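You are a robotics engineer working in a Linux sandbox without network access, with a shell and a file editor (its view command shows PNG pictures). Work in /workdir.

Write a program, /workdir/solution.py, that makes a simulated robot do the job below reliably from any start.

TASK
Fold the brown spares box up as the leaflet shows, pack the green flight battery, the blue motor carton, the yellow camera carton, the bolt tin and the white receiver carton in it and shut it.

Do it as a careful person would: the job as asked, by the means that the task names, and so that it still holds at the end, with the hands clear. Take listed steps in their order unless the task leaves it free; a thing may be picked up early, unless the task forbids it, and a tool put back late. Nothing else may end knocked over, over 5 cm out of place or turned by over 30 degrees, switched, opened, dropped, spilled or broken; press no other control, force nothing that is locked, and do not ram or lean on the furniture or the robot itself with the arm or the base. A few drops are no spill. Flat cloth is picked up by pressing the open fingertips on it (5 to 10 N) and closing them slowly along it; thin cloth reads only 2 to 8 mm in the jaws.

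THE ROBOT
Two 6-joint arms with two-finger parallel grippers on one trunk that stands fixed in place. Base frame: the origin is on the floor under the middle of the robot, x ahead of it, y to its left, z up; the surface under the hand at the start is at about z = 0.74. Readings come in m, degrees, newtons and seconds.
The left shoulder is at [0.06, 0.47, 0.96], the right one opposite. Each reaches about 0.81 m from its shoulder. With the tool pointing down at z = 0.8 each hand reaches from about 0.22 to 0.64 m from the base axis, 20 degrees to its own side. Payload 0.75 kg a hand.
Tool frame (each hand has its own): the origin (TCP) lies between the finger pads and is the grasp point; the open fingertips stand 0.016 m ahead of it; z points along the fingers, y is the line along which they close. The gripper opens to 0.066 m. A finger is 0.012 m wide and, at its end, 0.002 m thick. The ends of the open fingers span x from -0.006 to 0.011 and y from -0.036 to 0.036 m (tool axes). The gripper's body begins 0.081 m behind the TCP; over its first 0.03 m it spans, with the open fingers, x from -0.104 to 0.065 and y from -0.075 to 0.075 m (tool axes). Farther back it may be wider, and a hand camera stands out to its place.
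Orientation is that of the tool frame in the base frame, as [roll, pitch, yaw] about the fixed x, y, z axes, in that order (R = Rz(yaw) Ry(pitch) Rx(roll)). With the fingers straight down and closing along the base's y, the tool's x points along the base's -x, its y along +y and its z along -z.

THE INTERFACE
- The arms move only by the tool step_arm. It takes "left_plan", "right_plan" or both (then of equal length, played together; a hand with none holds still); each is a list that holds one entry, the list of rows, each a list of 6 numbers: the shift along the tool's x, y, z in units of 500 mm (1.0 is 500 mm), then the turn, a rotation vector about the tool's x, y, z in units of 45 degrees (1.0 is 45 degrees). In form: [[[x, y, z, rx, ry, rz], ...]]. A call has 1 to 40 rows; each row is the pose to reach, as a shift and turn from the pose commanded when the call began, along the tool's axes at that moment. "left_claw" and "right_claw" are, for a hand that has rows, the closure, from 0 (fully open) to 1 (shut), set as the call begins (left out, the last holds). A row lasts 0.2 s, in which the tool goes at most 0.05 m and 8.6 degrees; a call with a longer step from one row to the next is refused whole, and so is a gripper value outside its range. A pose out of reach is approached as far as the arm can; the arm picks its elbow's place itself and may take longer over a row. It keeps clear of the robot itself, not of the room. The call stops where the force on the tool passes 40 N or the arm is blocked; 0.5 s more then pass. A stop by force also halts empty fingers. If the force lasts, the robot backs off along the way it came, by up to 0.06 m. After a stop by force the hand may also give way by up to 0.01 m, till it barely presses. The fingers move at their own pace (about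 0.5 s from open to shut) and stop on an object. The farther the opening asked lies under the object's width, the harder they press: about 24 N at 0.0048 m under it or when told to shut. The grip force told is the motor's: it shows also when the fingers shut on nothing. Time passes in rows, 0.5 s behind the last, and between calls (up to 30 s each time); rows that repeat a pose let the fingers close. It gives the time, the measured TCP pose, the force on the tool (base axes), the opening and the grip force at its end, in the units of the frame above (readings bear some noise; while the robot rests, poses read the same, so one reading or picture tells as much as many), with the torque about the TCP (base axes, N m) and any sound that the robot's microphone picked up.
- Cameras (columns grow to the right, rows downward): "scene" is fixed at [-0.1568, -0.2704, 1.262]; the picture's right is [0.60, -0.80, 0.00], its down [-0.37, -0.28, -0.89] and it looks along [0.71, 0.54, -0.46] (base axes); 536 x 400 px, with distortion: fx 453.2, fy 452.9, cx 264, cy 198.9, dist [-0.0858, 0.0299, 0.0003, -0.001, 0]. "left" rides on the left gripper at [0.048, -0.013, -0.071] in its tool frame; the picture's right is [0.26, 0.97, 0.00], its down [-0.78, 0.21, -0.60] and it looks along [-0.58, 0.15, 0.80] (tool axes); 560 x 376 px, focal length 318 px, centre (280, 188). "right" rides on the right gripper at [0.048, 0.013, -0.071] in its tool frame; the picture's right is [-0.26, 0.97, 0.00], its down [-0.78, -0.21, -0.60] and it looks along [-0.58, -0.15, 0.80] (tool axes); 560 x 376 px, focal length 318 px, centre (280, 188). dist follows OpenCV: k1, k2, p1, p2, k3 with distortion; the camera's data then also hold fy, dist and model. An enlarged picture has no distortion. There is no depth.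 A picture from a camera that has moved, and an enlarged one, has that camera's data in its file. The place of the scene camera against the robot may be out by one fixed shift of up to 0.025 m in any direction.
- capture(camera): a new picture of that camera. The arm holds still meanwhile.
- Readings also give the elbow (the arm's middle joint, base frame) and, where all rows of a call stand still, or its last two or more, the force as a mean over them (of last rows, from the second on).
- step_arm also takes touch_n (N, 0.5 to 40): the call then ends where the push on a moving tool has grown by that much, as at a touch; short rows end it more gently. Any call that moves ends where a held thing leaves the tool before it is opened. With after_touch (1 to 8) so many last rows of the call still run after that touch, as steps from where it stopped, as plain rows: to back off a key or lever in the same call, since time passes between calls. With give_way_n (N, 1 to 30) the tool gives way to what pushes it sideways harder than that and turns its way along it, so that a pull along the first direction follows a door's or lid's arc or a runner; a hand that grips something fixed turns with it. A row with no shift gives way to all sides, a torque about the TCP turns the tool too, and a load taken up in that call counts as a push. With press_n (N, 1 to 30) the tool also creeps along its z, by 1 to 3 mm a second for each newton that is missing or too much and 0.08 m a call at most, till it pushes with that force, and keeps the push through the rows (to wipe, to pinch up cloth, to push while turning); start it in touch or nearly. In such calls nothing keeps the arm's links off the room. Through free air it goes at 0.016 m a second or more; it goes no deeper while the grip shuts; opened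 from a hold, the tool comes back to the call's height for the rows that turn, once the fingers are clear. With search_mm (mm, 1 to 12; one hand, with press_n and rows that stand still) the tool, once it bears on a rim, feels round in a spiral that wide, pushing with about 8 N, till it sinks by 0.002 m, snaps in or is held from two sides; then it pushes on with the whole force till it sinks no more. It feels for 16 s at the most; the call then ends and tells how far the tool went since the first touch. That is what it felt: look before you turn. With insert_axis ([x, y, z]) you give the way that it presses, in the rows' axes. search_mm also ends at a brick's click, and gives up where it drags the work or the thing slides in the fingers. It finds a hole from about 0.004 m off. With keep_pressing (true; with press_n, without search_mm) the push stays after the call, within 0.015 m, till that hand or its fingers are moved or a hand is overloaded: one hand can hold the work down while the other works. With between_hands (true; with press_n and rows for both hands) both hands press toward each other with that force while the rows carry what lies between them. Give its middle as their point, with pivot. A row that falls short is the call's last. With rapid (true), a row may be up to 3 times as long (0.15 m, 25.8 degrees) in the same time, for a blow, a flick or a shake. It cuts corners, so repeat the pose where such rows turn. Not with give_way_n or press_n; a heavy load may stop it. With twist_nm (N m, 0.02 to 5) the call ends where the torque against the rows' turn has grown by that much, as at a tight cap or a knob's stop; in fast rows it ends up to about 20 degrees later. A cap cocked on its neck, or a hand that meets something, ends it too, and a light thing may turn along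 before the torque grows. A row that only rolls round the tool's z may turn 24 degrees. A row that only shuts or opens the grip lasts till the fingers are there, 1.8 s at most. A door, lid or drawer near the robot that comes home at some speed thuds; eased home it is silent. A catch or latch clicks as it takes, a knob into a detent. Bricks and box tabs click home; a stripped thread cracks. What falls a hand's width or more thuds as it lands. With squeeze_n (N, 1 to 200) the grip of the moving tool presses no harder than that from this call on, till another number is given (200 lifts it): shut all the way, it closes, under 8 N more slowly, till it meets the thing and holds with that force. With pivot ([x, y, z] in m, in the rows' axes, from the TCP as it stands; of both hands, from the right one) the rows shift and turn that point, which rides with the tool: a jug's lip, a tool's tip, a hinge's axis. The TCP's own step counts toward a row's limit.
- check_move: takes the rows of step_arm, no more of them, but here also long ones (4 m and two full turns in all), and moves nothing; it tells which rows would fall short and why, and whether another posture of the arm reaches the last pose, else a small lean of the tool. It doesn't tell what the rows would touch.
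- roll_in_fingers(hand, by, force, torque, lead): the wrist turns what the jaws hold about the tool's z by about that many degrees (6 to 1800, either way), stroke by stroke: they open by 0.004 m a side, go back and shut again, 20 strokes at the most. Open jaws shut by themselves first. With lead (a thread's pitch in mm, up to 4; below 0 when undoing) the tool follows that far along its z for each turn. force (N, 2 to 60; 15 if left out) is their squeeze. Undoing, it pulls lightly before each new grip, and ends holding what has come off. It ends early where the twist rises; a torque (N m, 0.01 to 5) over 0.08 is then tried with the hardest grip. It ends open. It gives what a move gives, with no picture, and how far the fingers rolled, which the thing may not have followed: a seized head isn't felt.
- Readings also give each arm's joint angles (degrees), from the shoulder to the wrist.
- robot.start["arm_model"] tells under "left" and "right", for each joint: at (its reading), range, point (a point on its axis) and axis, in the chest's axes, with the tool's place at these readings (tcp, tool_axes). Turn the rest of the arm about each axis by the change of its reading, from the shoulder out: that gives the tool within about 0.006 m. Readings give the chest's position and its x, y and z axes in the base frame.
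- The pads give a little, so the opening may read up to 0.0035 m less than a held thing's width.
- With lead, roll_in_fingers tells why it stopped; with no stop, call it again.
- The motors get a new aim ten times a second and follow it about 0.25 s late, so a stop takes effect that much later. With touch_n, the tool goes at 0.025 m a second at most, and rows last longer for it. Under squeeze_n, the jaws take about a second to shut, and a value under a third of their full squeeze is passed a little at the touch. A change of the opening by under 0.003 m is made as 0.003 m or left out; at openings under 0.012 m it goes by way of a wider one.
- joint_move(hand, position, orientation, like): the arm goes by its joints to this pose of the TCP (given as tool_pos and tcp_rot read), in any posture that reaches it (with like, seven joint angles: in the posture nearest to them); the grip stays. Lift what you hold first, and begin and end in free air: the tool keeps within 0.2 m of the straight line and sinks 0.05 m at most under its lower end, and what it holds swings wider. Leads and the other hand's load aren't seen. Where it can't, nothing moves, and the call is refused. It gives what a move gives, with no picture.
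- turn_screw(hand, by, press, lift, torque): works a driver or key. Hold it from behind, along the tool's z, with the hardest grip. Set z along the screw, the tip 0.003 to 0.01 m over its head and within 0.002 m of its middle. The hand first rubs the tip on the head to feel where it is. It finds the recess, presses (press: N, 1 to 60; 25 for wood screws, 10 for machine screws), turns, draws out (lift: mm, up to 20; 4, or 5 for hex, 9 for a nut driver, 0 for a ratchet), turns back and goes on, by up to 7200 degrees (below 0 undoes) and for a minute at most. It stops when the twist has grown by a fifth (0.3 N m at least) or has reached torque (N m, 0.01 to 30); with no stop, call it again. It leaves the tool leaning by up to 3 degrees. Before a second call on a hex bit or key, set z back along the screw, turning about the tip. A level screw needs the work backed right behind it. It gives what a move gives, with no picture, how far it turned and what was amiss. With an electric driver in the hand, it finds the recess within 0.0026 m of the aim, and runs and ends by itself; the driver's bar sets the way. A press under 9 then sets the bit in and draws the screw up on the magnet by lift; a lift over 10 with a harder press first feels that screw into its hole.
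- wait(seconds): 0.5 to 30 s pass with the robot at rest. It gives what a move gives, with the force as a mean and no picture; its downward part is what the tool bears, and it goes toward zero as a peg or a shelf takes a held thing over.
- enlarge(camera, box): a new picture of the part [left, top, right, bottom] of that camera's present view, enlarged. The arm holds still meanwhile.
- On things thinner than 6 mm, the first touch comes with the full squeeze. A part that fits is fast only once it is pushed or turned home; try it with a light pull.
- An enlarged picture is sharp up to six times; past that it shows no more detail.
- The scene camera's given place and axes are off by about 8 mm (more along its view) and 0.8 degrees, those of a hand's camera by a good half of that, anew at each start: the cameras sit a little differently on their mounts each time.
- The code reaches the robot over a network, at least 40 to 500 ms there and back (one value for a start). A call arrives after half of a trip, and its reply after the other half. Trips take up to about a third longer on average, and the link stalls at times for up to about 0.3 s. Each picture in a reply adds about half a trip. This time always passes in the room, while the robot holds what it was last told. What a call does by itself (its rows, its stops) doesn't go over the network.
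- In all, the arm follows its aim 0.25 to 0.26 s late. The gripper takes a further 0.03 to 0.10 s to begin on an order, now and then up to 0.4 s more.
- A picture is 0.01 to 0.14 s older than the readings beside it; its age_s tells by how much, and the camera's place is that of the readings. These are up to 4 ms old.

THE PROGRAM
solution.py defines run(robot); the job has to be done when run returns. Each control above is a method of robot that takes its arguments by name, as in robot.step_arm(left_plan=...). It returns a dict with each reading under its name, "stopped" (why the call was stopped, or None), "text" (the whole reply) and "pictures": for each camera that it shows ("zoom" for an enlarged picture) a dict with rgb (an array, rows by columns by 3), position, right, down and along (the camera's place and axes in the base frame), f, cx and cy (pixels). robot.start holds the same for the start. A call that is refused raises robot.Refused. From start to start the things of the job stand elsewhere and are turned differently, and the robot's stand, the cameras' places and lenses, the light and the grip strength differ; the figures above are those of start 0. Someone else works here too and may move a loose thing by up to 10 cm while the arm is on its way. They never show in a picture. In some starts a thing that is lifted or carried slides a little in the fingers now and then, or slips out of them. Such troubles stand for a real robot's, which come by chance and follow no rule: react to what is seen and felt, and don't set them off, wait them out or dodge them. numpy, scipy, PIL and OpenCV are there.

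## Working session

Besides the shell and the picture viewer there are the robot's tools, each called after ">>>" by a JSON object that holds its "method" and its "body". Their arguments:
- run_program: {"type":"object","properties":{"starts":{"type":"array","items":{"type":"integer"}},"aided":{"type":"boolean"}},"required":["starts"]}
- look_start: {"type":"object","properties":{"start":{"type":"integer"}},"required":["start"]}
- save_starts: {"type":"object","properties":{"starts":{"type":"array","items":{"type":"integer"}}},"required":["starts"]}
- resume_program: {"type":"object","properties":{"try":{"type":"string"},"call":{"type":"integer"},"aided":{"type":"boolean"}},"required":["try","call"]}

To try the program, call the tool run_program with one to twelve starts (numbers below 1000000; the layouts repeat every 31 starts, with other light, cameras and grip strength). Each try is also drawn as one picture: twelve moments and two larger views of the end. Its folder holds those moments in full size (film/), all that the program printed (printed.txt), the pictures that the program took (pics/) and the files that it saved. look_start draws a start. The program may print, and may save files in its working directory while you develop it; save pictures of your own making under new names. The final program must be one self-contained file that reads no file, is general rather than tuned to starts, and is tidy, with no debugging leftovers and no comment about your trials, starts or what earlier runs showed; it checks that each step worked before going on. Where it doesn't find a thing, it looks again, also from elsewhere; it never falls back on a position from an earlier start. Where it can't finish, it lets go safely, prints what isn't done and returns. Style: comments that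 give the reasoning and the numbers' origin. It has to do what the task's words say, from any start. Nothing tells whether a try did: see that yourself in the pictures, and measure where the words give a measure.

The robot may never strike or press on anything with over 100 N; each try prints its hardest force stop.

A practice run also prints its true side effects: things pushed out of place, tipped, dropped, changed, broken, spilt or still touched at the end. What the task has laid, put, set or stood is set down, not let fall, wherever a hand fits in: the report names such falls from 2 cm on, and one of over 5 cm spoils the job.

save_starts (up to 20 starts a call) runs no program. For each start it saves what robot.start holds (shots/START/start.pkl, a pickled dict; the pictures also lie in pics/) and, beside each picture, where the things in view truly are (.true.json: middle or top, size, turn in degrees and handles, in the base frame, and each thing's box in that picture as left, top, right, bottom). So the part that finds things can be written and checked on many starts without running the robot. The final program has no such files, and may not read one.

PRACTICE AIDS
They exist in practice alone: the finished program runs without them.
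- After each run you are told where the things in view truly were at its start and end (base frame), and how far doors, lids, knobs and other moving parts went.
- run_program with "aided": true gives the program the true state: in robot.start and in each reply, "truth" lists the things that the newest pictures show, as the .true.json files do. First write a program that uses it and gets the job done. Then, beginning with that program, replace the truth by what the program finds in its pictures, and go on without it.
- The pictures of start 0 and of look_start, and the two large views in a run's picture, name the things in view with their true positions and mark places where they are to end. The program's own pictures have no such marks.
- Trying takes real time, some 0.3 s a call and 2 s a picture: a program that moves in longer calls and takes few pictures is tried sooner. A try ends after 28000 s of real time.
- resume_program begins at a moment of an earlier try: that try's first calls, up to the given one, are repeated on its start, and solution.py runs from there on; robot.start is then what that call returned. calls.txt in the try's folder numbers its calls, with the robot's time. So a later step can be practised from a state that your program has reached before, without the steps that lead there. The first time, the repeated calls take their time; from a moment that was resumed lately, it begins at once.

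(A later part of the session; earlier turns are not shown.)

```bash
cd /workdir && cat src/main.py src/survey.py src/bench.py
```

```text
from shut import *
# ---------------------------------------------------------------- the job

def fold_sides(bench):
    """The side that the hand reaches better comes first; it is then the handle to bring the other within reach."""
    def rating(name):
        try:
            return stance(bench, name, ROCKING, (0, 25, -25))[1]
        except Trouble:
            return -np.inf

    first, second = sorted(("left side", "right side"), key=rating, reverse=True)
    crease(bench, first)
    slide(bench, first, 0.33, [(-70, -235), (0, -235), (70, -235), (-165, 0), (165, 0)], second)
    crease(bench, second)


def fold_front(bench):
    for name in ("left front ear", "right front ear"):
        fold_ear(bench, name)
    crease(bench, "wall top")
    lock_front(bench)


def fold_back(bench):
    for name in ("left back ear", "right back ear"):
        fold_ear(bench, name)
    unpin(bench)


def fold_lid(bench):
    """Wings and flap can be creased only while the lid lies flat on the table."""
    for name in ("right lid wing", "left lid wing", "lid flap"):
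        slide(bench, "front wall", 0.42, [(-60, -140), (60, -140), (-155, 245), (155, 245), (0, 385)], name)
        crease(bench, name)


STEPS = (("find the box and the goods", survey), ("fold the sides up", fold_sides), ("fold and lock the front wall", fold_front),
         ("turn the back ears in", fold_back), ("fold the lid's wings and flap", fold_lid), ("pack the goods", pack),
         ("shut the box", shut))


def leave(bench):
    """Both hands let go and go back to where they are clear of everything."""
    for arm in bench.rig.arms:
        try:
            if arm.now[2, 3] < bench.ground.height + 0.14:
                bench.withdraw(arm)
            if bench.box:
                bench.travel(arm, PARK)
        except Trouble as trouble:
            print(f"the {arm.side} hand stays where it is: {trouble}")


def run(robot):
    bench = Bench(Rig(robot))
    for i, (_, step) in enumerate(STEPS):
        try:
            step(bench)
        except Trouble as trouble:
            print(f"Gave up: {trouble}. Not done: {'; '.join(what for what, _ in STEPS[i:])}.")
            break
    else:
        print("The box is folded, packed and shut.")
    leave(bench)
from bench import *
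# ---------------------------------------------------------------- looking round

def survey_poses(arm, blank, seed, count=7):
    """Views of the blank that lie far apart in the joints, so that each zero error shows."""
    rng, found = np.random.default_rng(seed), []
    rim = apply(blank, rim_points(OUTLINE)[0])
    for _ in range(1500):
        target = apply(blank, [0, rng.uniform(-0.05, 0.22), 0])
        eye = target + rng.uniform([-0.2, -0.35, 0.2], [0.1, 0.35, 0.34])
        T = viewpoint(arm, eye, target, rot(Z, rng.uniform(0, 360)) @ X)
        q = arm.solve(T)
        if (arm.margin(q) > 8 and abs(q[3]) < 1.2 and T[2, 2] < -0.55 and T[2, 3] > blank[2, 3] + 0.13
                and 0.29 < T[0, 3] < 0.52 and apply(T, [-0.11, 0, -0.1])[0] < 0.6):
            p = apply(inv(T @ arm.mount), rim)
            # The fingers hide the picture's lower corners.
            clear = (p[:, 2] > 0) & (np.abs(p[:, 0]) < 0.8 * p[:, 2]) & (np.abs(p[:, 1]) < 0.55 * p[:, 2])
            clear &= (p[:, 1] < -0.2 * p[:, 2]) | (np.abs(p[:, 0]) < 0.35 * p[:, 2])
            found.append((clear.sum(), q))
    found = [q for _, q in sorted(found, key=lambda f: -f[0])[:max(2 * count, len(found) // 2)]]
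    chosen = found[:1]
    while len(chosen) < min(count, len(found)):
        chosen.append(max(found, key=lambda q: min(np.linalg.norm((q - c) * [2, 2, 1, 1.5, 1.5, 0.7]) for c in chosen)))
    return sorted(chosen, key=lambda q: q[5])


def survey(bench):
    """Find the blank, calibrate both arms on it, find the goods and map the table."""
    rig, flat, ground = bench.rig, Box(np.eye(4)), bench.ground
    for arm in rig.arms:
        rig.jump(arm, PARK)
    blank, share = ground.find(flat, [rig.look()])
    for attempt in range(3):
        if attempt or share < 0.4:  # look for it with the hands' cameras
            shots = []
            for arm in rig.arms:
                for turn in (-25, 15, 50):
                    rig.swing(arm, PARK + np.radians([turn, -10, 0, 0, -25, 0]), width=OPEN)
                    shots.append(rig.look(arm))
                rig.swing(arm, PARK)
            blank = ground.find(flat, shots)[0]
        shots = {arm: [] for arm in rig.arms}
        for arm in rig.arms:
            for q in survey_poses(arm, blank, attempt):
                rig.swing(arm, q, width=OPEN)
                shot = rig.look(arm)
                shots[arm].append(shot | {"blank": ground.find(flat, [shot], blank)[0]})
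            rig.swing(arm, PARK)
        blank, counts, misfit = calibrate(shots, blank)
        if min(counts.values()) >= 4 and misfit < 1.3:
            break
        for arm in rig.arms:
            arm.zero, arm.seat, arm.mount = np.zeros(6), np.eye(4), arm.told_mount
    else:
        raise Trouble("the flat box was not found")
    bench.box, bench.ground = Box(blank), Ground(blank[2, 3])
    for arm in rig.arms:
        for shot in shots[arm]:
            bench.ground.add(shot | {"pose": arm.true(shot["q"]) @ arm.mount}, bench.box)
    bench.ground.clear(bench.box)
    bench.ground.update()
    bench.seek(GOODS)
    bench.ground.update(bench.goods.values())
    bench.travel(rig.right, PARK)
from goods import *
# ---------------------------------------------------------------- the work place

PARK = np.radians([5, 0, 75, 0, 95, 0])  # hand high beside the work, clear of the other arm
TRUNK = Block(pose(), (0.36, 1.2, 0.93))  # the robot keeps its hands out of this (from check_move)


def ease(arm, poses):
    """The least margin of the joints over the poses; more than 20 degrees is of no use."""
    q, least = None, 20.0
    for T in poses:
        q = arm.solve(T, q)
        if q is None:
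            return -180.0
        least = min(least, arm.margin(q))
    return least


def viewpoint(arm, eye, target, right):
    """The tool pose that puts the hand's camera at 'eye', with 'target' a little above the middle
    of its picture, where the fingers hide the least."""
    z = unit(target - eye)
    x = unit(right - z * np.dot(right, z))
    return pose(np.c_[x, np.cross(z, x), z] @ spin(0, np.radians(-8)), eye) @ inv(arm.mount)


class Bench:
    """What is known of the table, the box and the goods, and the free moves among them."""

    def __init__(self, rig):
        self.rig, self.ground = rig, Ground(0.74)
        self.box, self.goods = None, {}
        self.vacated = []  # places on the board from which goods were taken

    def blocks(self, arm, but=None, alone=False):
        """The goods and the robot itself; 'alone', without the other hand, which can make room."""
        other = self.rig.other(arm).goal
        hand = [Block(other @ pose(p=(-0.02, 0, -0.2)), (0.17, 0.15, 0.14)), Block(other @ pose(p=(0, 0, -0.06)), (0.05, 0.1, 0.076))]
        return [TRUNK] + [t for name, t in self.goods.items() if name != but] + ([] if alone else hand)

    def panels(self):
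        spans = {name: (p.outline.min(0), p.outline.max(0)) for name, p in PANELS.items()}
        return [Block(self.box.frame(name) @ pose(p=np.r_[(low + high) / 2, 0]), np.r_[high - low, CARD])
                for name, (low, high) in spans.items()]

    def room(self, poses, blocks, width=OPEN, spared=0.0):
        """How far the hand, but for the last 'spared' m of its fingers, keeps from all things at each
        pose. What is only known as a patch on the table is taken as 6.5 cm high, and as 30 cm at
        the back, where the leaflet stands."""
        skin = hand_points(width)
        skin = skin[skin[:, 2] <= TIP[2] - spared]
        points = np.array([apply(T, skin) for T in poses])
        height = points[..., 2] - self.ground.height
        apart = np.maximum(self.ground.at(self.ground.to_tall, points), height - np.where(points[..., 0] > 0.66, 0.3, 0.065))
        over = height + 0.8 * np.maximum(skin[:, 2] + 0.01, 0)  # the tips may touch the table
        return np.min([apart, over] + [b.distance(points) for b in blocks], axis=(0, 2))

    def best(self, arm, options, what, width=OPEN):
        """Of the options (cost, poses, way) for work on the box, the way that leaves the joints
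        the most margin and the hand 8 mm of room."""
        blocks, panels, top, way = self.blocks(arm), self.panels(), -np.inf, None
        for score, poses, this in sorted(((ease(arm, p) - cost, p, w) for cost, p, w in options), key=lambda o: -o[0]):
            if score <= top:
                break
            room = min(self.room(poses, blocks, width).min(), self.room(poses, panels, width, 0.075).min())
            score -= max(8 - room / MM, 0)
            if score > top:
                top, way = score, this
        if top < -25:
            raise Trouble(f"the {arm.side} hand finds no way to {what}")
        return way, top

    def travel(self, arm, goal, width=None, carried=None):
        """A free move to a pose or to joint angles. It is straight in the joints but for the
        shoulder, which lifts the hand over what is in the way."""
        rig, blocks = self.rig, self.blocks(arm, carried) + self.panels()
        if arm.lost:
            rig.jump(arm, arm.q)
        start, end = arm.aim, arm.solve(goal) if np.ndim(goal) == 2 else goal
        if end is None:
            raise Trouble(f"the {arm.side} hand does not reach {goal[:3, 3].round(3)}")
        t = np.linspace(0, 1, 19)
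        ways = []
        for lift in np.radians(range(0, 41, 5)):
            path = start + np.outer(t, end - start) - np.outer(np.minimum(6 * np.minimum(t, 1 - t), 1) * lift, np.eye(6)[1])
            rooms = self.room([arm.true(q) for q in path], blocks)
            wanted = np.minimum(0.05 if carried else 0.035, np.minimum(rooms[0] + 0.05 * t, rooms[-1] + 0.05 * (1 - t)) - 0.003)
            ways.append((min((rooms - wanted).min(), 0) - lift * MM, path))
            if np.all(rooms > wanted):
                break
        rig.swing(arm, *max(ways, key=lambda way: way[0])[1][[3, 15, 18]], width=width)

    def withdraw(self, arm):
        """Let go where the hand is, and leave: first back along the fingers, then up."""
        arm.press, arm.pinning, arm.aim = 0.0, False, arm.q
        back = arm.now @ pose(p=-Z * 0.02)
        self.rig.move(arm, shifted(arm.now, Z * 3 * MM), width=min(arm.width + 0.014, OPEN), squeeze_n=200)
        for rise in (0.07, 0.04, 0.01):
            if ease(arm, [back, shifted(back, Z * rise)]) > -4:
                self.rig.move(arm, back, shifted(back, Z * rise), step=0.015)
                break

    def until(self, done, step, what, tries=3):
        """Repeat a step until the check says that it has worked."""
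        for _ in range(tries):
            try:
                step()
            except Trouble as trouble:
                print(f"{what}: {trouble}")
                for arm in self.rig.arms:
                    if not arm.pinning and arm.now[2, 3] < self.ground.height + 0.14:
                        self.withdraw(arm)
            if done():
                return
        raise Trouble(f"could not {what}")

    def view(self, arm, target, slant=(0, 0, 0), distance=0.24):
        """A picture of this point, from above or, as 'slant' has it, from one side."""
        options = []
        for aside in [np.zeros(3)] + [rot(Z, a) @ X * r for a in range(0, 360, 45) for r in (0.25, 0.55, 0.9)]:
            for roll in range(0, 360, 30):
                T = viewpoint(arm, target + distance * unit(Z + slant + aside), target, rot(Z, roll) @ X)
                q = arm.solve(T)
                if arm.margin(q) > 3 and q[4] > 0.4:
                    options.append((np.linalg.norm((q - arm.aim) * [2, 2, 1, 1, 1, 0.7]) + 5 * np.linalg.norm(aside), T))
        blocks = self.blocks(arm) + self.panels()
        for _, T in sorted(options, key=lambda option: option[0]):
            if self.room([T], blocks)[0] > 0.025:
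                self.travel(arm, T, OPEN)
                return self.rig.look(arm)
        raise Trouble(f"the {arm.side} hand finds no view of {target.round(2)}")

    def track(self, point=(0, 0, 0), loose=None, slant=(0, 0, 0), spread=(0.22, 0.22, 0), or_else=()):
        """Look at this point of the box (mm, its axes) from two sides and bring its model up to date;
        'or_else' are other angles that it may have. Where the pictures do not bear the model out,
        look again from farther off and other sides."""
        arm, loose = self.rig.left, loose or {}
        for turn, distance in ((0, 0.32), (90, 0.4), (0, 0.32), (45, 0.4), (90, 0.32), (135, 0.4), (45, 0.32)):
            target = apply(self.box.place, np.array(point) * MM)
            slants = [self.box.place[:3, :3] @ (slant + k * rot(Z, turn) @ spread) for k in (-1, 1)]
            slants.sort(key=lambda s: -np.dot(s, arm.now[:3, 3] - target))
            shots = [self.view(arm, target, s, distance) for s in slants]
            share, box = max((refit(self.box.bent(angles), shots, loose) for angles in ({}, *or_else)), key=lambda fit: fit[0])
            if share < 0.85:  # it may have been pushed or moved
                angles = (box if or_else else self.box).angle
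                places = [shifted(self.box.place, rot(Z, a) @ X * 0.02) for a in range(0, 360, 90)]
                fits = [refit(Box(place, angles), shots, loose) for place in places + [self.ground.find(Box(places[0], angles), shots)[0]]]
                share, box = max([(share + 0.03, box)] + fits, key=lambda fit: fit[0])
            if share > 0.65:
                jump, self.box = gap(box.place, self.box.place)[0], box
                if distance < 0.35 and jump < 0.05:
                    return self.box.angle
        raise Trouble("the box is not to be seen as expected")

    def nearer(self, point):
        """The arm that looks after this part of the table; the other one makes room."""
        arm = self.rig.right if point[1] < 0.03 else self.rig.left
        self.make_room(arm, point)
        return arm

    def make_room(self, arm, point):
        other = self.rig.other(arm)
        if abs(other.now[1, 3] - point[1]) < 0.3:
            self.travel(other, PARK)

    def without_twin(self, shot, name):
        """The picture without the other thing of the same paint, which might run into this one."""
        twins = [thing.corners() for other, thing in self.goods.items() if other != name and GOODS[other][1] == GOODS[name][1]]
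        return shot | {"open": shot["open"] * (1 - cv2.dilate(painted(shot, twins), np.ones((5, 5))))}

    def sight(self, arm, name, point):
        """Look straight down at this point. If the thing lies there, on any of its faces, note how."""
        shot = self.without_twin(self.view(arm, np.r_[point[:2], self.ground.height + 0.025], distance=0.2), name)
        size = np.array(GOODS[name][0]) * MM
        fits = [spot(shot, name, size, self.ground.height, point, 0.05)]
        if fits[0][0] < 0.88:
            for order in ([0, 2, 1], [1, 2, 0]):
                share, thing = spot(shot, name, size[order], self.ground.height, point, 0.05)
                fits.append((share - 0.05, thing))
        share, thing = max(fits, key=lambda fit: fit[0])
        if share > 0.72:
            self.goods[name] = thing
        return share > 0.72

    def seek(self, names):
        """Look for these goods: where they were last seen, then all over the table, from the right on.
        What looks like one of them from afar gets a close look."""
        missing = list(names)
        stations = [self.goods[name].place[:2, 3] for name in names if name in self.goods]
        stations += [(x, y) for y in (-0.18, -0.33, 0.0, 0.18, 0.36, 0.54) for x in (0.37, 0.53)]
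        for station in stations:
            arm = self.nearer(station)
            shot = self.view(arm, np.r_[station, self.ground.height], distance=0.3)
            self.ground.add(shot, self.box)
            for name in list(missing):
                share, thing = spot(shot, name, np.array(GOODS[name][0]) * MM, self.ground.height, station, 0.16)
                if share > 0.35 and thing.place[0, 3] < 0.67 and self.sight(arm, name, thing.place[:3, 3]):
                    missing.remove(name)
            if not missing:
                return
        raise Trouble(f"the {' and the '.join(missing)} could not be found")
```

```bash
cd /workdir && cat src/fold.py
```

```text
from survey import *
# ---------------------------------------------------------------- creasing

INNER, MIDDLE, OUTER = -1, 0, 1


class Stance:
    """A hand that works across a crease: the jaws close at right angles to it.

    Places are in mm from the crease: x outward, z up. 'roll' tips the hand's top inward, about
    the crease. Free choices, made for the arm's sake: which finger is the outer one ('flip'),
    a lean about the line along which the jaws close, and the place along the crease."""

    def __init__(self, arm, frame, flip=1, lean=0, along=0):
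        self.arm, self.frame, self.flip, self.lean, self.along = arm, frame, flip, lean, along

    def tip(self, which, width):
        """The lowest point of that fingertip; its edge is 10 mm wide."""
        return finger(which * self.flip, width * MM) + X * 5 * MM * np.clip(-self.lean / 5, -1, 1)

    def at(self, which, x, z, roll, width):
        R = self.frame[:3, :3] @ spin(1, -np.radians(roll))
        R = tool(np.zeros(3), np.zeros(3), -R[:, 2], self.flip * R[:, 0])[:3, :3] @ spin(1, np.radians(self.lean))
        return pose(R, apply(self.frame, np.array([x, self.along, z]) * MM) - R @ self.tip(which, width))

    def where(self, which):
        """x and z of a fingertip, as the readings have it."""
        return apply(inv(self.frame) @ self.arm.now, self.tip(which, self.arm.width / MM))[::2] / MM

    def go(self, rig, key, step=0.012, **options):
        for _ in range(2):
            try:
                return rig.move(self.arm, self.at(*key), step=step, about=self.tip(key[0], key[4]), **options)
            except Slipped:  # card that slides on a finger ends the call early
                continue

    def lag(self, key):
        """How far (mm) the fingertip has stayed above its aim."""
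        return self.where(key[0])[1] - key[2]


def stance(bench, name, keys, places=(0,), most_lean=30):
    """The left hand's best stance at this crease for these poses, and how good it is."""
    options = [Stance(bench.rig.left, bench.box.crease(name), flip, lean, along) for flip in (1, -1)
               for lean in range(-most_lean, most_lean + 1, 10) for along in places]
    return bench.best(bench.rig.left, [(abs(s.lean) / 2 + abs(s.along) / 8, [s.at(*key) for key in keys], s) for s in options],
                      f"work at the {name}")


def polar(r, angle, out=0.0):
    """The point r mm up a panel that stands at this angle, 'out' mm off its outer side."""
    a = np.radians(angle)
    return r * np.cos(a) + out * np.sin(a), r * np.sin(a) - out * np.cos(a)


def sprung(angle):
    """Where a crease comes to rest after it was bent this far (measured on this card)."""
    return 0.6 * (angle - 13)


PRESS = 17  # N on the fingertip that holds the blank down


def bear(rig, st, which, x, z, roll, width, force=PRESS):
    """Set one fingertip down at x, z and press with it. Returns where the readings have it."""
    arm, tip = st.arm, st.tip(which, width)
    arm.press, arm.drag = 0, np.zeros(3)
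    path = rig.trace(arm, [st.at(which, x, z + 4, roll, width), st.at(which, x, z, roll, width)], 0.005, tip)
    rig.play({arm: path}, loaded=True, rest=0)
    arm.press, arm.press_at = force, tip
    rig.play({arm: [arm.aim]}, loaded=True, rest=0)
    return st.where(which)


class Rocker:
    """A hand whose inner fingertip pins the blank beside a crease while the hand rolls about that
    tip and the jaws move. Both jaws move alike, so the hand has to go along with them."""

    def __init__(self, bench, st, back, wide, height):
        self.rig, self.st, self.arm, self.roll = bench.rig, st, st.arm, 0.0
        rig = self.rig
        bench.travel(st.arm, st.at(INNER, -back, height + 40, 0, wide), OPEN)
        rig.move(st.arm, st.at(INNER, -back, height + 18, 0, wide), st.at(INNER, -back, height + 8, 0, wide),
                 step=0.015, width=wide * MM, squeeze_n=200)
        x, z = -back - 0.7 * (st.where(INNER)[0] + back), 0.0
        if height < 3:
            # The outer tip has to graze the table, which may end before the panel does. So both
            # tips feel the card, and the hand rolls till the outer one is the card's 3 mm lower.
            outer = bear(rig, st, OUTER, x + 0.6 * wide, 0, -4, wide, 8)[1]
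            st.arm.press = 0
            st.go(rig, (OUTER, x + 0.6 * wide, 8, 0, wide), loaded=True, rest=0)
            st.go(rig, (INNER, x, 8, 0, wide), loaded=True, rest=0)
            z = bear(rig, st, INNER, x, 0, 2, wide, 8)[1]
            self.roll = np.degrees((outer - 2.9 - z) / wide)
        self.x, self.z = bear(rig, st, INNER, x, z, self.roll, wide)

    @property
    def width(self):
        return self.arm.width / MM

    def to(self, roll, width, shut=0.0, squeeze=7, pace=3.5, press=PRESS):
        """Roll while the jaws go to 'width'; they are told to shut by 'shut' mm more. Under 8 N
        they close 2.8 mm in a row, and they open faster than the arm can follow."""
        st, arm = self.st, self.arm
        for _ in range(2):
            n = int(max(abs(roll - self.roll) / pace, (self.width - width) / 2.8)) + 1
            path = [arm.aim]
            for k in range(1, n + 1):
                w = width if width > self.width else self.width + (width - self.width) * k / n
                path.append(arm.solve(st.at(INNER, self.x, self.z, self.roll + (roll - self.roll) * k / n, w), path[-1]))
                if path[-1] is None:
                    raise Trouble(f"the {arm.side} hand cannot roll there")
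            arm.press, arm.press_at = press, st.tip(INNER, width)
            # While the jaws squeeze, a pull inward moves their load from the pinning finger to the outer one.
            arm.drag = -st.frame[:3, 0] * (0.33 if shut else 0)
            try:
                self.rig.play({arm: path[1:]}, {arm: (width - shut) * MM}, loaded=True, rest=0, squeeze_n=squeeze)
                self.roll = roll
                break
            except Slipped:  # the panel's edge has begun to slide on the finger, as it has to
                x, z = st.where(OUTER) - st.where(INNER)
                self.roll = np.degrees(np.arctan2(z, x))

    def leave(self):
        """Ease off and open in steps: a rolled hand that opens at once rams its lower fingertip into
        the table. The blank stays pinned until the panel has sprung back. A tip that has slid into
        the crease would lift the blank, unless the hand rolls upright first."""
        self.to(self.roll, min(self.width + 3, 66), squeeze=200, press=7)
        for _ in range(6):
            width = min(self.width + 8 / np.sin(np.radians(max(self.roll, 20))), 66)
            self.to(self.roll, width, squeeze=200, press=7)
            if width > 58:
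                break
        self.to(15, 66, squeeze=200, pace=6, press=7)
        self.arm.press = 0
        back = self.arm.goal @ pose(p=-Z * 0.025)
        self.rig.move(self.arm, back, shifted(back, Z * 0.04), step=0.015, rest=0)


def carried(length, back, up, roll):
    """The opening at this roll if the panel's edge sticks to the outer finger 'up' mm above the tip."""
    a = np.radians(roll)
    along, across = back * np.cos(a), back * np.sin(a) + up
    return along + np.sqrt(max(length ** 2 - across ** 2, 0))


def peel(bench, st, length, back):
    """Raise a flat panel: the outer fingertip grips its 3 mm cut edge and carries it round."""
    hand = Rocker(bench, st, back, min(back + length + 7, 66), 0)
    level = hand.roll
    hand.to(level, back + length, 8, 11)
    hand.to(level + 4, hand.width, 8, 11, pace=1)
    hand.to(20, hand.width - 1, 7, 11)
    hand.to(42, hand.width - 3.5, 5, 9, press=PRESS + 3)
    hand.leave()
    return 48


def bend(bench, st, length, angle, limit):
    """Take a low panel on: it is carried by its edge, since that slides on the finger only when
    50 degrees steeper than the hand's roll. If it gets steep enough so, the closing jaws push it
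    round the crease. Returns the angle that it aimed at."""
    edge, height = polar(length, angle, 1.5)
    back = 61.5 - edge
    hand = Rocker(bench, st, back, 66, height)
    hand.to(0, back + edge - 2, 6)
    short = back + edge - hand.width
    for roll, press in ((22, PRESS), (44, PRESS + 3)):  # the steeper panel takes more of the load off the pin
        hand.to(roll, max(carried(length, back, height - 3, roll) - short, hand.width - 10), 2, press=press)
    most = 44 + np.degrees(np.arcsin(min((0.7 * back + height - 3) / length, 1)))
    if most > 86:
        most = min(limit, 128)
        width = back * np.sin(np.radians(most - 5)) / np.sin(np.radians(most - 49))
        while hand.width > width + 2:
            before, step = hand.width, min(12, hand.width - width)
            hand.to(44, before - step)
            if hand.width > before - 0.4 * step:
                break
    hand.leave()
    return most


def take_panel(rig, T, squeeze=200):
    """The left hand goes the last bit to a panel and shuts on it."""
    rig.move(rig.left, T, step=0.015, rest=0)
    rig.grip(rig.left, 0, rows=4, squeeze_n=squeeze)
    if not 1 * MM < rig.left.width < 14 * MM:
        raise Trouble("the card is not between the jaws")


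def fold_over(bench, name, length, most):
    """Take a standing panel by its faces and turn it about its crease. The hand can follow it to
    135 degrees; from there the upper fingertip presses it on."""
    rig, arm, angle = bench.rig, bench.rig.left, bench.box.angle[name]
    start, rest = max(angle, 78), sprung(most) + 3
    askew = np.radians(start - angle)

    def held(a, r=length - 11):
        return MIDDLE, *polar(r, a), a - 90, 3

    def pushed(a):
        return OUTER, *polar(length - 11, a, 1.5), 45, 12

    st = stance(bench, name, [held(start, length + 35), held(start), held(110), held(135)], (0, 25, -25))[0]
    bench.travel(arm, st.at(*held(start, length + 35)), (24 + 2 * length * np.sin(askew)) * MM)
    take_panel(rig, st.at(*held(start, length * np.cos(askew) - 11)))
    rig.move(arm, *[st.at(*held(a)) for a in np.linspace(start, min(most, 135), 7)], step=0.014)
    if most > 137:
        # At 137 degrees the roots of a side's ears meet the floor; each degree more takes 2 N.
        for a, force in ((137, 2), (144, 11), (148, 17), (152, 22), (155, 26)) if "side" in name else ((137, 0), (most, 1)):
            arm.press, arm.press_at, arm.drag = force, st.tip(OUTER, 12), -st.frame[:3, 0] * 0.3
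            st.go(rig, pushed(a), 0.005, width=12 * MM, loaded=True)
            if np.linalg.norm(arm.force) > 28:  # the robot stops at 40 N
                break
        arm.press = 0
        st.go(rig, pushed(135), 0.005, loaded=True, rest=0)
        st.go(rig, held(135), 0.005, width=0, loaded=True)
    rig.move(arm, *[st.at(*held(a)) for a in np.linspace(min(most, 135), rest, 5)], step=0.014)
    rig.grip(arm, 24 * MM, rows=1)
    st.go(rig, held(rest, length + 35), 0.02, rest=0)
    return most


# For each kind of panel: its length and the pin's place behind the crease for the first lift (mm), the
# angle at which it has to rest at the least, and how far it is bent for that. The sides must stand
# upright, or their ears prop the inner wall; so must the wings, or they land on the sides. The flap
# is left short: its spring holds the lid shut.
CREASING = {"side": (51.5, 8, 77, 150), "wing": (43, 8, 81, 168), "flap": (44, 8, 57, 117), "top": (57.3, 3.5, 30, 85)}
ROCKING = [(INNER, -10, 0, 0, 66), (INNER, -10, 0, 44, 50), (INNER, -30, 0, 0, 66), (INNER, -30, 0, 44, 25), (INNER, -20, 80, 0, 66)]


def crease(bench, name):
    """Card springs back by almost half, and the jaws span little more than a panel, so the panel
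    is taken up in three or four goes, with a look after each."""
    length, back, least, most = CREASING[name.split()[-1]]
    point = apply(PANELS[name].crease, -X * 0.03) / MM

    def stands():
        return bench.track(point, {name: (0, 93)})[name] >= least

    def go():
        nonlocal most
        angle = bench.box.angle[name]
        if angle > 52:
            reached = fold_over(bench, name, length, most)
            most += 5
        else:
            st = stance(bench, name, ROCKING, (0, 25, -25))[0]
            reached = peel(bench, st, length, back) if angle < 8 else bend(bench, st, length, angle, most)
        bench.box = bench.box.bent({name: sprung(reached)})

    bench.track(point)
    bench.until(stands, go, f"fold the {name} up", 10)


# ---------------------------------------------------------------- moving the box

def berth(bench, y, extra, name):
    """A way to the best place for the box; none if it is well where it is. Near x = 0.42, with the
    lid to the right, the left arm reaches every crease. 'extra' are points (mm) where the fingers will
    need room. Where the table is crowded, the crease that comes next, 'name', goes first: the hand
    has to pin it on the table and within 0.52 m of the shoulder, also when rolled inward."""
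    box, ground = bench.box, bench.ground
    skin = np.vstack(Box(np.eye(4), box.angle).slabs())[::2]
    needed = np.vstack([skin, np.pad(extra, ((0, 0), (0, 1))) * MM])
    now = np.r_[box.place[:2, 3], np.degrees(heading_of(box.place)) % 360]

    def place(p):
        return on_table(p[0], p[1], np.radians(p[2]), box.place[2, 3])

    def crowding(p, points):
        points = apply(place(p), points)
        return max(0.012 - min(ground.at(ground.to_things, points).min(), points[:, 0].min() - 0.13), 0) / MM

    def cost(p):
        work = apply(place(p) @ PANELS[name].crease, np.outer([-0.008, -0.12], X))[:, :2]
        far = np.linalg.norm(work - bench.rig.left.chain.shoulder[:2], axis=1).max() - 0.52
        misses = np.r_[(p - [0.42, y, 178]) / [0.015, 0.07, 7], max(far, 0) / 0.02, max(ground.EDGE + 0.005 - work[0, 0], 0) / 0.005]
        return np.sum(misses ** 2) + crowding(p, needed) / 3

    goal = min((np.array([x, v, a]) for x in np.arange(0.39, 0.48, 0.01) for v in np.arange(0.1, 0.47, 0.01)
                for a in range(158, 191, 4)), key=cost)
    if cost(now) < cost(goal) + 0.8:
        return []
    t = np.linspace(0, 1, 17)[:, None]
    ways = [(np.hypot(dx, dy) * 50 + abs(goal[2] + turn - now[2]) / 30, now + t * (goal + [0, 0, turn] - now) + np.sin(np.pi * t) * [dx, dy, 0])
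            for dx in np.arange(-0.12, 0.1, 0.03) for dy in np.arange(-0.09, 0.1, 0.03) for turn in (-360, 0, 360)]
    return [place(p) for p in min(ways, key=lambda way: way[0] + sum(crowding(p, skin) for p in way[1]) / 4)[1]]


def wall_grips(bench, name):
    """Grips from above on a standing wall: (cost, pose in the box's axes)."""
    frame = inv(bench.box.place) @ bench.box.crease(name)
    return [(abs(lean) / 4, Stance(bench.rig.left, frame, flip, lean).at(MIDDLE, -3.2 if name == "front wall" else 1, 16, 0, 30))
            for flip in (1, -1) for lean in range(-40, 41, 10)]


def carry_by_wall(bench, poses):
    """Take the wall at the first pose, go through the others and let go."""
    rig, arm = bench.rig, bench.rig.left
    bench.travel(arm, shifted(poses[0], Z * 0.06), 36 * MM)
    take_panel(rig, poses[0])
    rig.move(arm, *poses[1:], step=0.014)
    rig.grip(arm, 30 * MM, rows=2)
    rig.move(arm, shifted(poses[-1], Z * 0.06), step=0.02, rest=0)


def slide(bench, wall, *needs):
    """Slide the box to its berth by a standing wall, with a new grip where the wrist runs out."""
    def go():
        way = berth(bench, *needs)
        for end in (17, 12, 8, 4):
            options = [(cost, [shifted(way[0] @ G, Z * 0.06)] + [B @ G for B in way[:end]], G) for cost, G in wall_grips(bench, wall)]
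            if max(ease(bench.rig.left, poses) for _, poses, _ in options) > 0:
                break
        G = bench.best(bench.rig.left, options, f"take the {wall}", 30 * MM)[0]
        carry_by_wall(bench, [B @ G for B in way[:end]])
        bench.box = Box(way[end - 1], bench.box.angle)

    def there():
        bench.track((0, 30, 0), {wall: (60, 93)} if "side" in wall else None)
        return not berth(bench, *needs)

    if berth(bench, *needs):
        bench.until(there, go, "slide the box within reach", 5)


def pin(bench):
    """The right hand holds the lid down with both open fingertips, so that the blank cannot slide."""
    rig, arm = bench.rig, bench.rig.right
    if arm.pinning:
        return
    bench.make_room(arm, apply(bench.box.place, Y * 0.29))
    options = []
    for x, y in ((0, 335), (0, 295), (0, 255), (40, 335), (-40, 335)):
        point = apply(bench.box.place, np.array([x, y, 2]) * MM)
        out = unit((point - arm.chain.shoulder) * [1, 1, 0])
        for lean in range(0, 51, 10):
            for flip in (1, -1):
                T = tool(TIP + X * 5 * MM * flip * (lean > 0), point, rot(np.cross(out, Z), lean) @ -Z, flip * np.cross(Z, out))
                options.append((lean / 5 + (335 - y + abs(x)) / 20, [shifted(T, Z * 0.06), T], T))
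    T = bench.best(arm, options, "hold the lid down")[0]
    bench.travel(arm, shifted(T, Z * 0.06), OPEN)
    rig.move(arm, shifted(T, Z * 0.01), step=0.02, rest=0)
    rig.move(arm, T, step=0.005, rest=0)
    arm.press, arm.press_at, arm.drag, arm.pinning = 14, TIP, np.zeros(3), True
    rig.play({arm: [arm.aim]}, loaded=True)


def unpin(bench):
    arm = bench.rig.right
    if arm.pinning:
        arm.press, arm.pinning = 0, False
        bench.rig.move(arm, shifted(arm.goal, Z * 0.01), shifted(arm.goal, Z * 0.06), step=0.015, loaded=True)
    bench.travel(arm, PARK)


# ---------------------------------------------------------------- ears and walls

def holding(box, name, point, toward, flip, lean):
    """The tool pose that pinches this point of a panel (mm on the flat blank), with the fingers
    pointing 'toward' along the panel and leaning in its plane."""
    along = spin(2, np.radians(lean)) @ np.r_[toward, 0.0]
    return box.frame(name) @ tool(TIP, np.r_[np.array(point) * MM, CARD / 2], along, flip * Z)


def fold_ear(bench, name):
    """Turn an ear so far that it rests square. While the sides are loose a push only bends them, so
    the jaws take a front ear. A back ear is pushed with shut fingers, which get it nearer to the side:
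    it runs 18 degrees ahead of them. Left short of square, it would jam the back wall."""
    rig, arm, side = bench.rig, bench.rig.left, PANELS[name].parent
    sx, sy = np.sign(PANELS[name].crease[:2, 3])
    ahead, most, least = (0, 160, 58) if "front" in name else (18, 180, 86)

    def look():
        # Seen from the box's middle, an ear that is not in stands out against the table.
        return bench.track((sx * 80, sy * 80, 0), {side: (70, 93), name: (-18, 90)}, (-0.35 * sx, 0, 0))[name] > least

    def go():
        nonlocal least
        least -= 2  # an ear that will go no farther has to do
        pin(bench)
        look()
        box = bench.box
        start, wall, rest = box.angle[name] - 1.8 * ahead, (box.angle[side] + 88) / 2, sprung(most) - 1.8 * ahead

        def poses(flip, lean):
            def at(ear, height=130):
                return holding(box.bent({name: ear, side: wall}), name, (sx * height, sy * 128), (-sx, 0), flip, lean)
            return ([at(start, 180)] + [at(a) for a in np.linspace(start, most - ahead, 12)]
                    + [at(a) for a in np.linspace(most - ahead, rest, 6)] + [at(rest, 180)])

        above, held, *turn, away = bench.best(arm, [(abs(a) / 3, poses(f, a), poses(f, a)) for f in (1, -1) for a in range(-30, 31, 10)],
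                                              f"turn the {name}", 30 * MM)[0]
        bench.travel(arm, above, 0 if ahead else 30 * MM)
        if ahead:
            rig.move(arm, held, *turn, away, step=0.016)
        else:
            take_panel(rig, held, 10)
            rig.move(arm, *turn, step=0.016)
            rig.grip(arm, 24 * MM, rows=1, squeeze_n=200)
            rig.move(arm, away, step=0.02, rest=0)
        bench.box = box.bent({name: min(sprung(most), 86)})

    bench.until(look, go, f"turn the {name} in", 4)


def raise_front(bench):
    """Crease the front wall and its top with the inner wall as a handle; a push would only lift the blank.
    The top has two creases 6 mm apart, and the tabs reach their slots only if the outer one has been
    bent square. A push along the front wall puts more of the load on that one."""
    rig, arm, box = bench.rig, bench.rig.left, bench.box
    front, top = max(box.angle["front wall"], 0), box.angle["wall top"]
    start = max(top, min(top + 22, 65 - front))

    def poses(flip, lean):
        def at(front, top, reach=160):
            return holding(box.bent({"front wall": front, "wall top": top}), "inner wall", (0, -reach), (0, 1), flip, lean)
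        return ([at(front, start, 235), at(front, start, 184)],
                [shifted(at(a, max(top, front + start - a), 184), -Z * 2 * MM) for a in np.linspace(front, 68, 6)] + [at(30, top, 184)],
                [at(30, top + 3)],
                [at(a, b) for a, b, _ in dip],
                [at(4, 105), at(10, 76), at(40, 70), at(66, 62), at(92, 56), at(68, 66), at(44, 76)],
                [at(44, 76, 225)])

    dip = (44, 50, 18), (45, 78, 18), (44, 102, 16), (24, 120, 13), (5, 135, 11)  # front wall, top, newtons
    options = [(abs(a) / 4, poses(f, a)) for f in (1, -1) for a in range(-30, 31, 10)]
    (above, held), lift, deeper, turn, carry, away = bench.best(arm, [(cost, sum(way, []), way) for cost, way in options],
                                                                "take the inner wall", 30 * MM)[0]
    bench.travel(arm, above, 58 * MM)
    take_panel(rig, held)
    rig.move(arm, *lift, step=0.014)
    rig.grip(arm, 44 * MM, rows=2)
    take_panel(rig, *deeper)
    for T, (a, _, force) in zip(turn, dip):
        arm.press, arm.press_at, arm.drag = force * np.sin(np.radians(a)), TIP, box.place[:3, 1] / np.tan(np.radians(a))
        rig.move(arm, T, step=0.014, loaded=True)
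    arm.press = 0
    rig.move(arm, *carry, step=0.014, loaded=True)
    rig.grip(arm, 36 * MM, rows=1)
    rig.move(arm, *away, step=0.02, rest=0)
    bench.box = box.bent({"front wall": 42, "wall top": 76})


LOCKED = {"front wall": 89.5, "wall top": 85, "inner wall": 95, "left side": 89, "right side": 89,
          "left front ear": 90, "right front ear": 90}


def roll_over(bench):
    """The open jaws push the front wall upright and sink over it like a fork, with the inner fingertip
    on the inner wall's arc. For the last 20 degrees the tabs scrape along the floor, which takes the
    jaws' whole force at the wall's very edge. True if the tabs were heard to click into their slots."""
    rig = bench.rig
    fork = [(OUTER, *key) for key in ((-1, 36, -38, 48), (0.5, 33.5, -33, 47), (0.5, 31.5, -28, 46), (1, 29.5, -25, 45.5), (1, 28, -22, 45),
                                      (1.5, 25, -16, 42), (1.5, 22, -10, 39), (1.5, 18, -4, 35), (1.5, 12, 0, 30), (1.5, 4, 3, 27))]
    start = (OUTER, 95, 36, -38, 48)
    st = stance(bench, "front wall", [start] + fork[::3], most_lean=10)[0]
    bench.travel(st.arm, shifted(st.at(*start), Z * 0.04), 48 * MM)
    st.go(rig, start, 0.015, rest=0, squeeze_n=200)
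    for key in fork:
        st.go(rig, key, 0.008 if key is fork[0] else 0.004, width=key[4] * MM, loaded=True)
        for roll in (-5, 0) * 4:  # rocking lets the ears slide back to the front wall
            if st.lag(key) < 4:
                break
            st.go(rig, (*key[:3], key[3] + roll, key[4]), 0.004, loaded=True)
    rig.text = ""
    for _ in range(4):
        for roll in (0, -6, 4):
            st.go(rig, (OUTER, 1.5, 3.5, roll, max(st.arm.width / MM - 8, 9)), 0.004, width=0, loaded=True)
        if st.arm.width < 10 * MM:
            st.go(rig, (OUTER, 3, 3.5, 0, 13), 0.004, width=13 * MM, loaded=True, rest=3)
        if "click" in rig.text:
            break
    rig.grip(st.arm, 30 * MM if "click" in rig.text else OPEN, rows=2)
    st.go(rig, (MIDDLE, -3, 90, 0, 30), 0.015)
    return "click" in rig.text


def lock_front(bench):
    """Raise the front wall and roll its inner wall over. It is locked if the tabs have clicked and
    the wall, which would spring back to about 50 degrees, stands upright by itself."""
    clicked = False

    def look():
        states = [{"front wall": 50, "wall top": 70, "inner wall": 30}, LOCKED]
        return bench.track((0, -70, 0), {"front wall": (0, 100), "wall top": (20, 110)}, or_else=() if clicked else states)["front wall"]

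    def go():
        nonlocal clicked
        pin(bench)
        if bench.box.angle["front wall"] < 28:
            raise_front(bench)
            bench.track((0, -70, 0), {"front wall": (0, 100), "wall top": (30, 110)})
        clicked |= roll_over(bench)
        bench.box = bench.box.bent(LOCKED)

    bench.until(lambda: look() > 80 and clicked, go, "lock the front wall", 5)
    bench.box = bench.box.bent(LOCKED)
```

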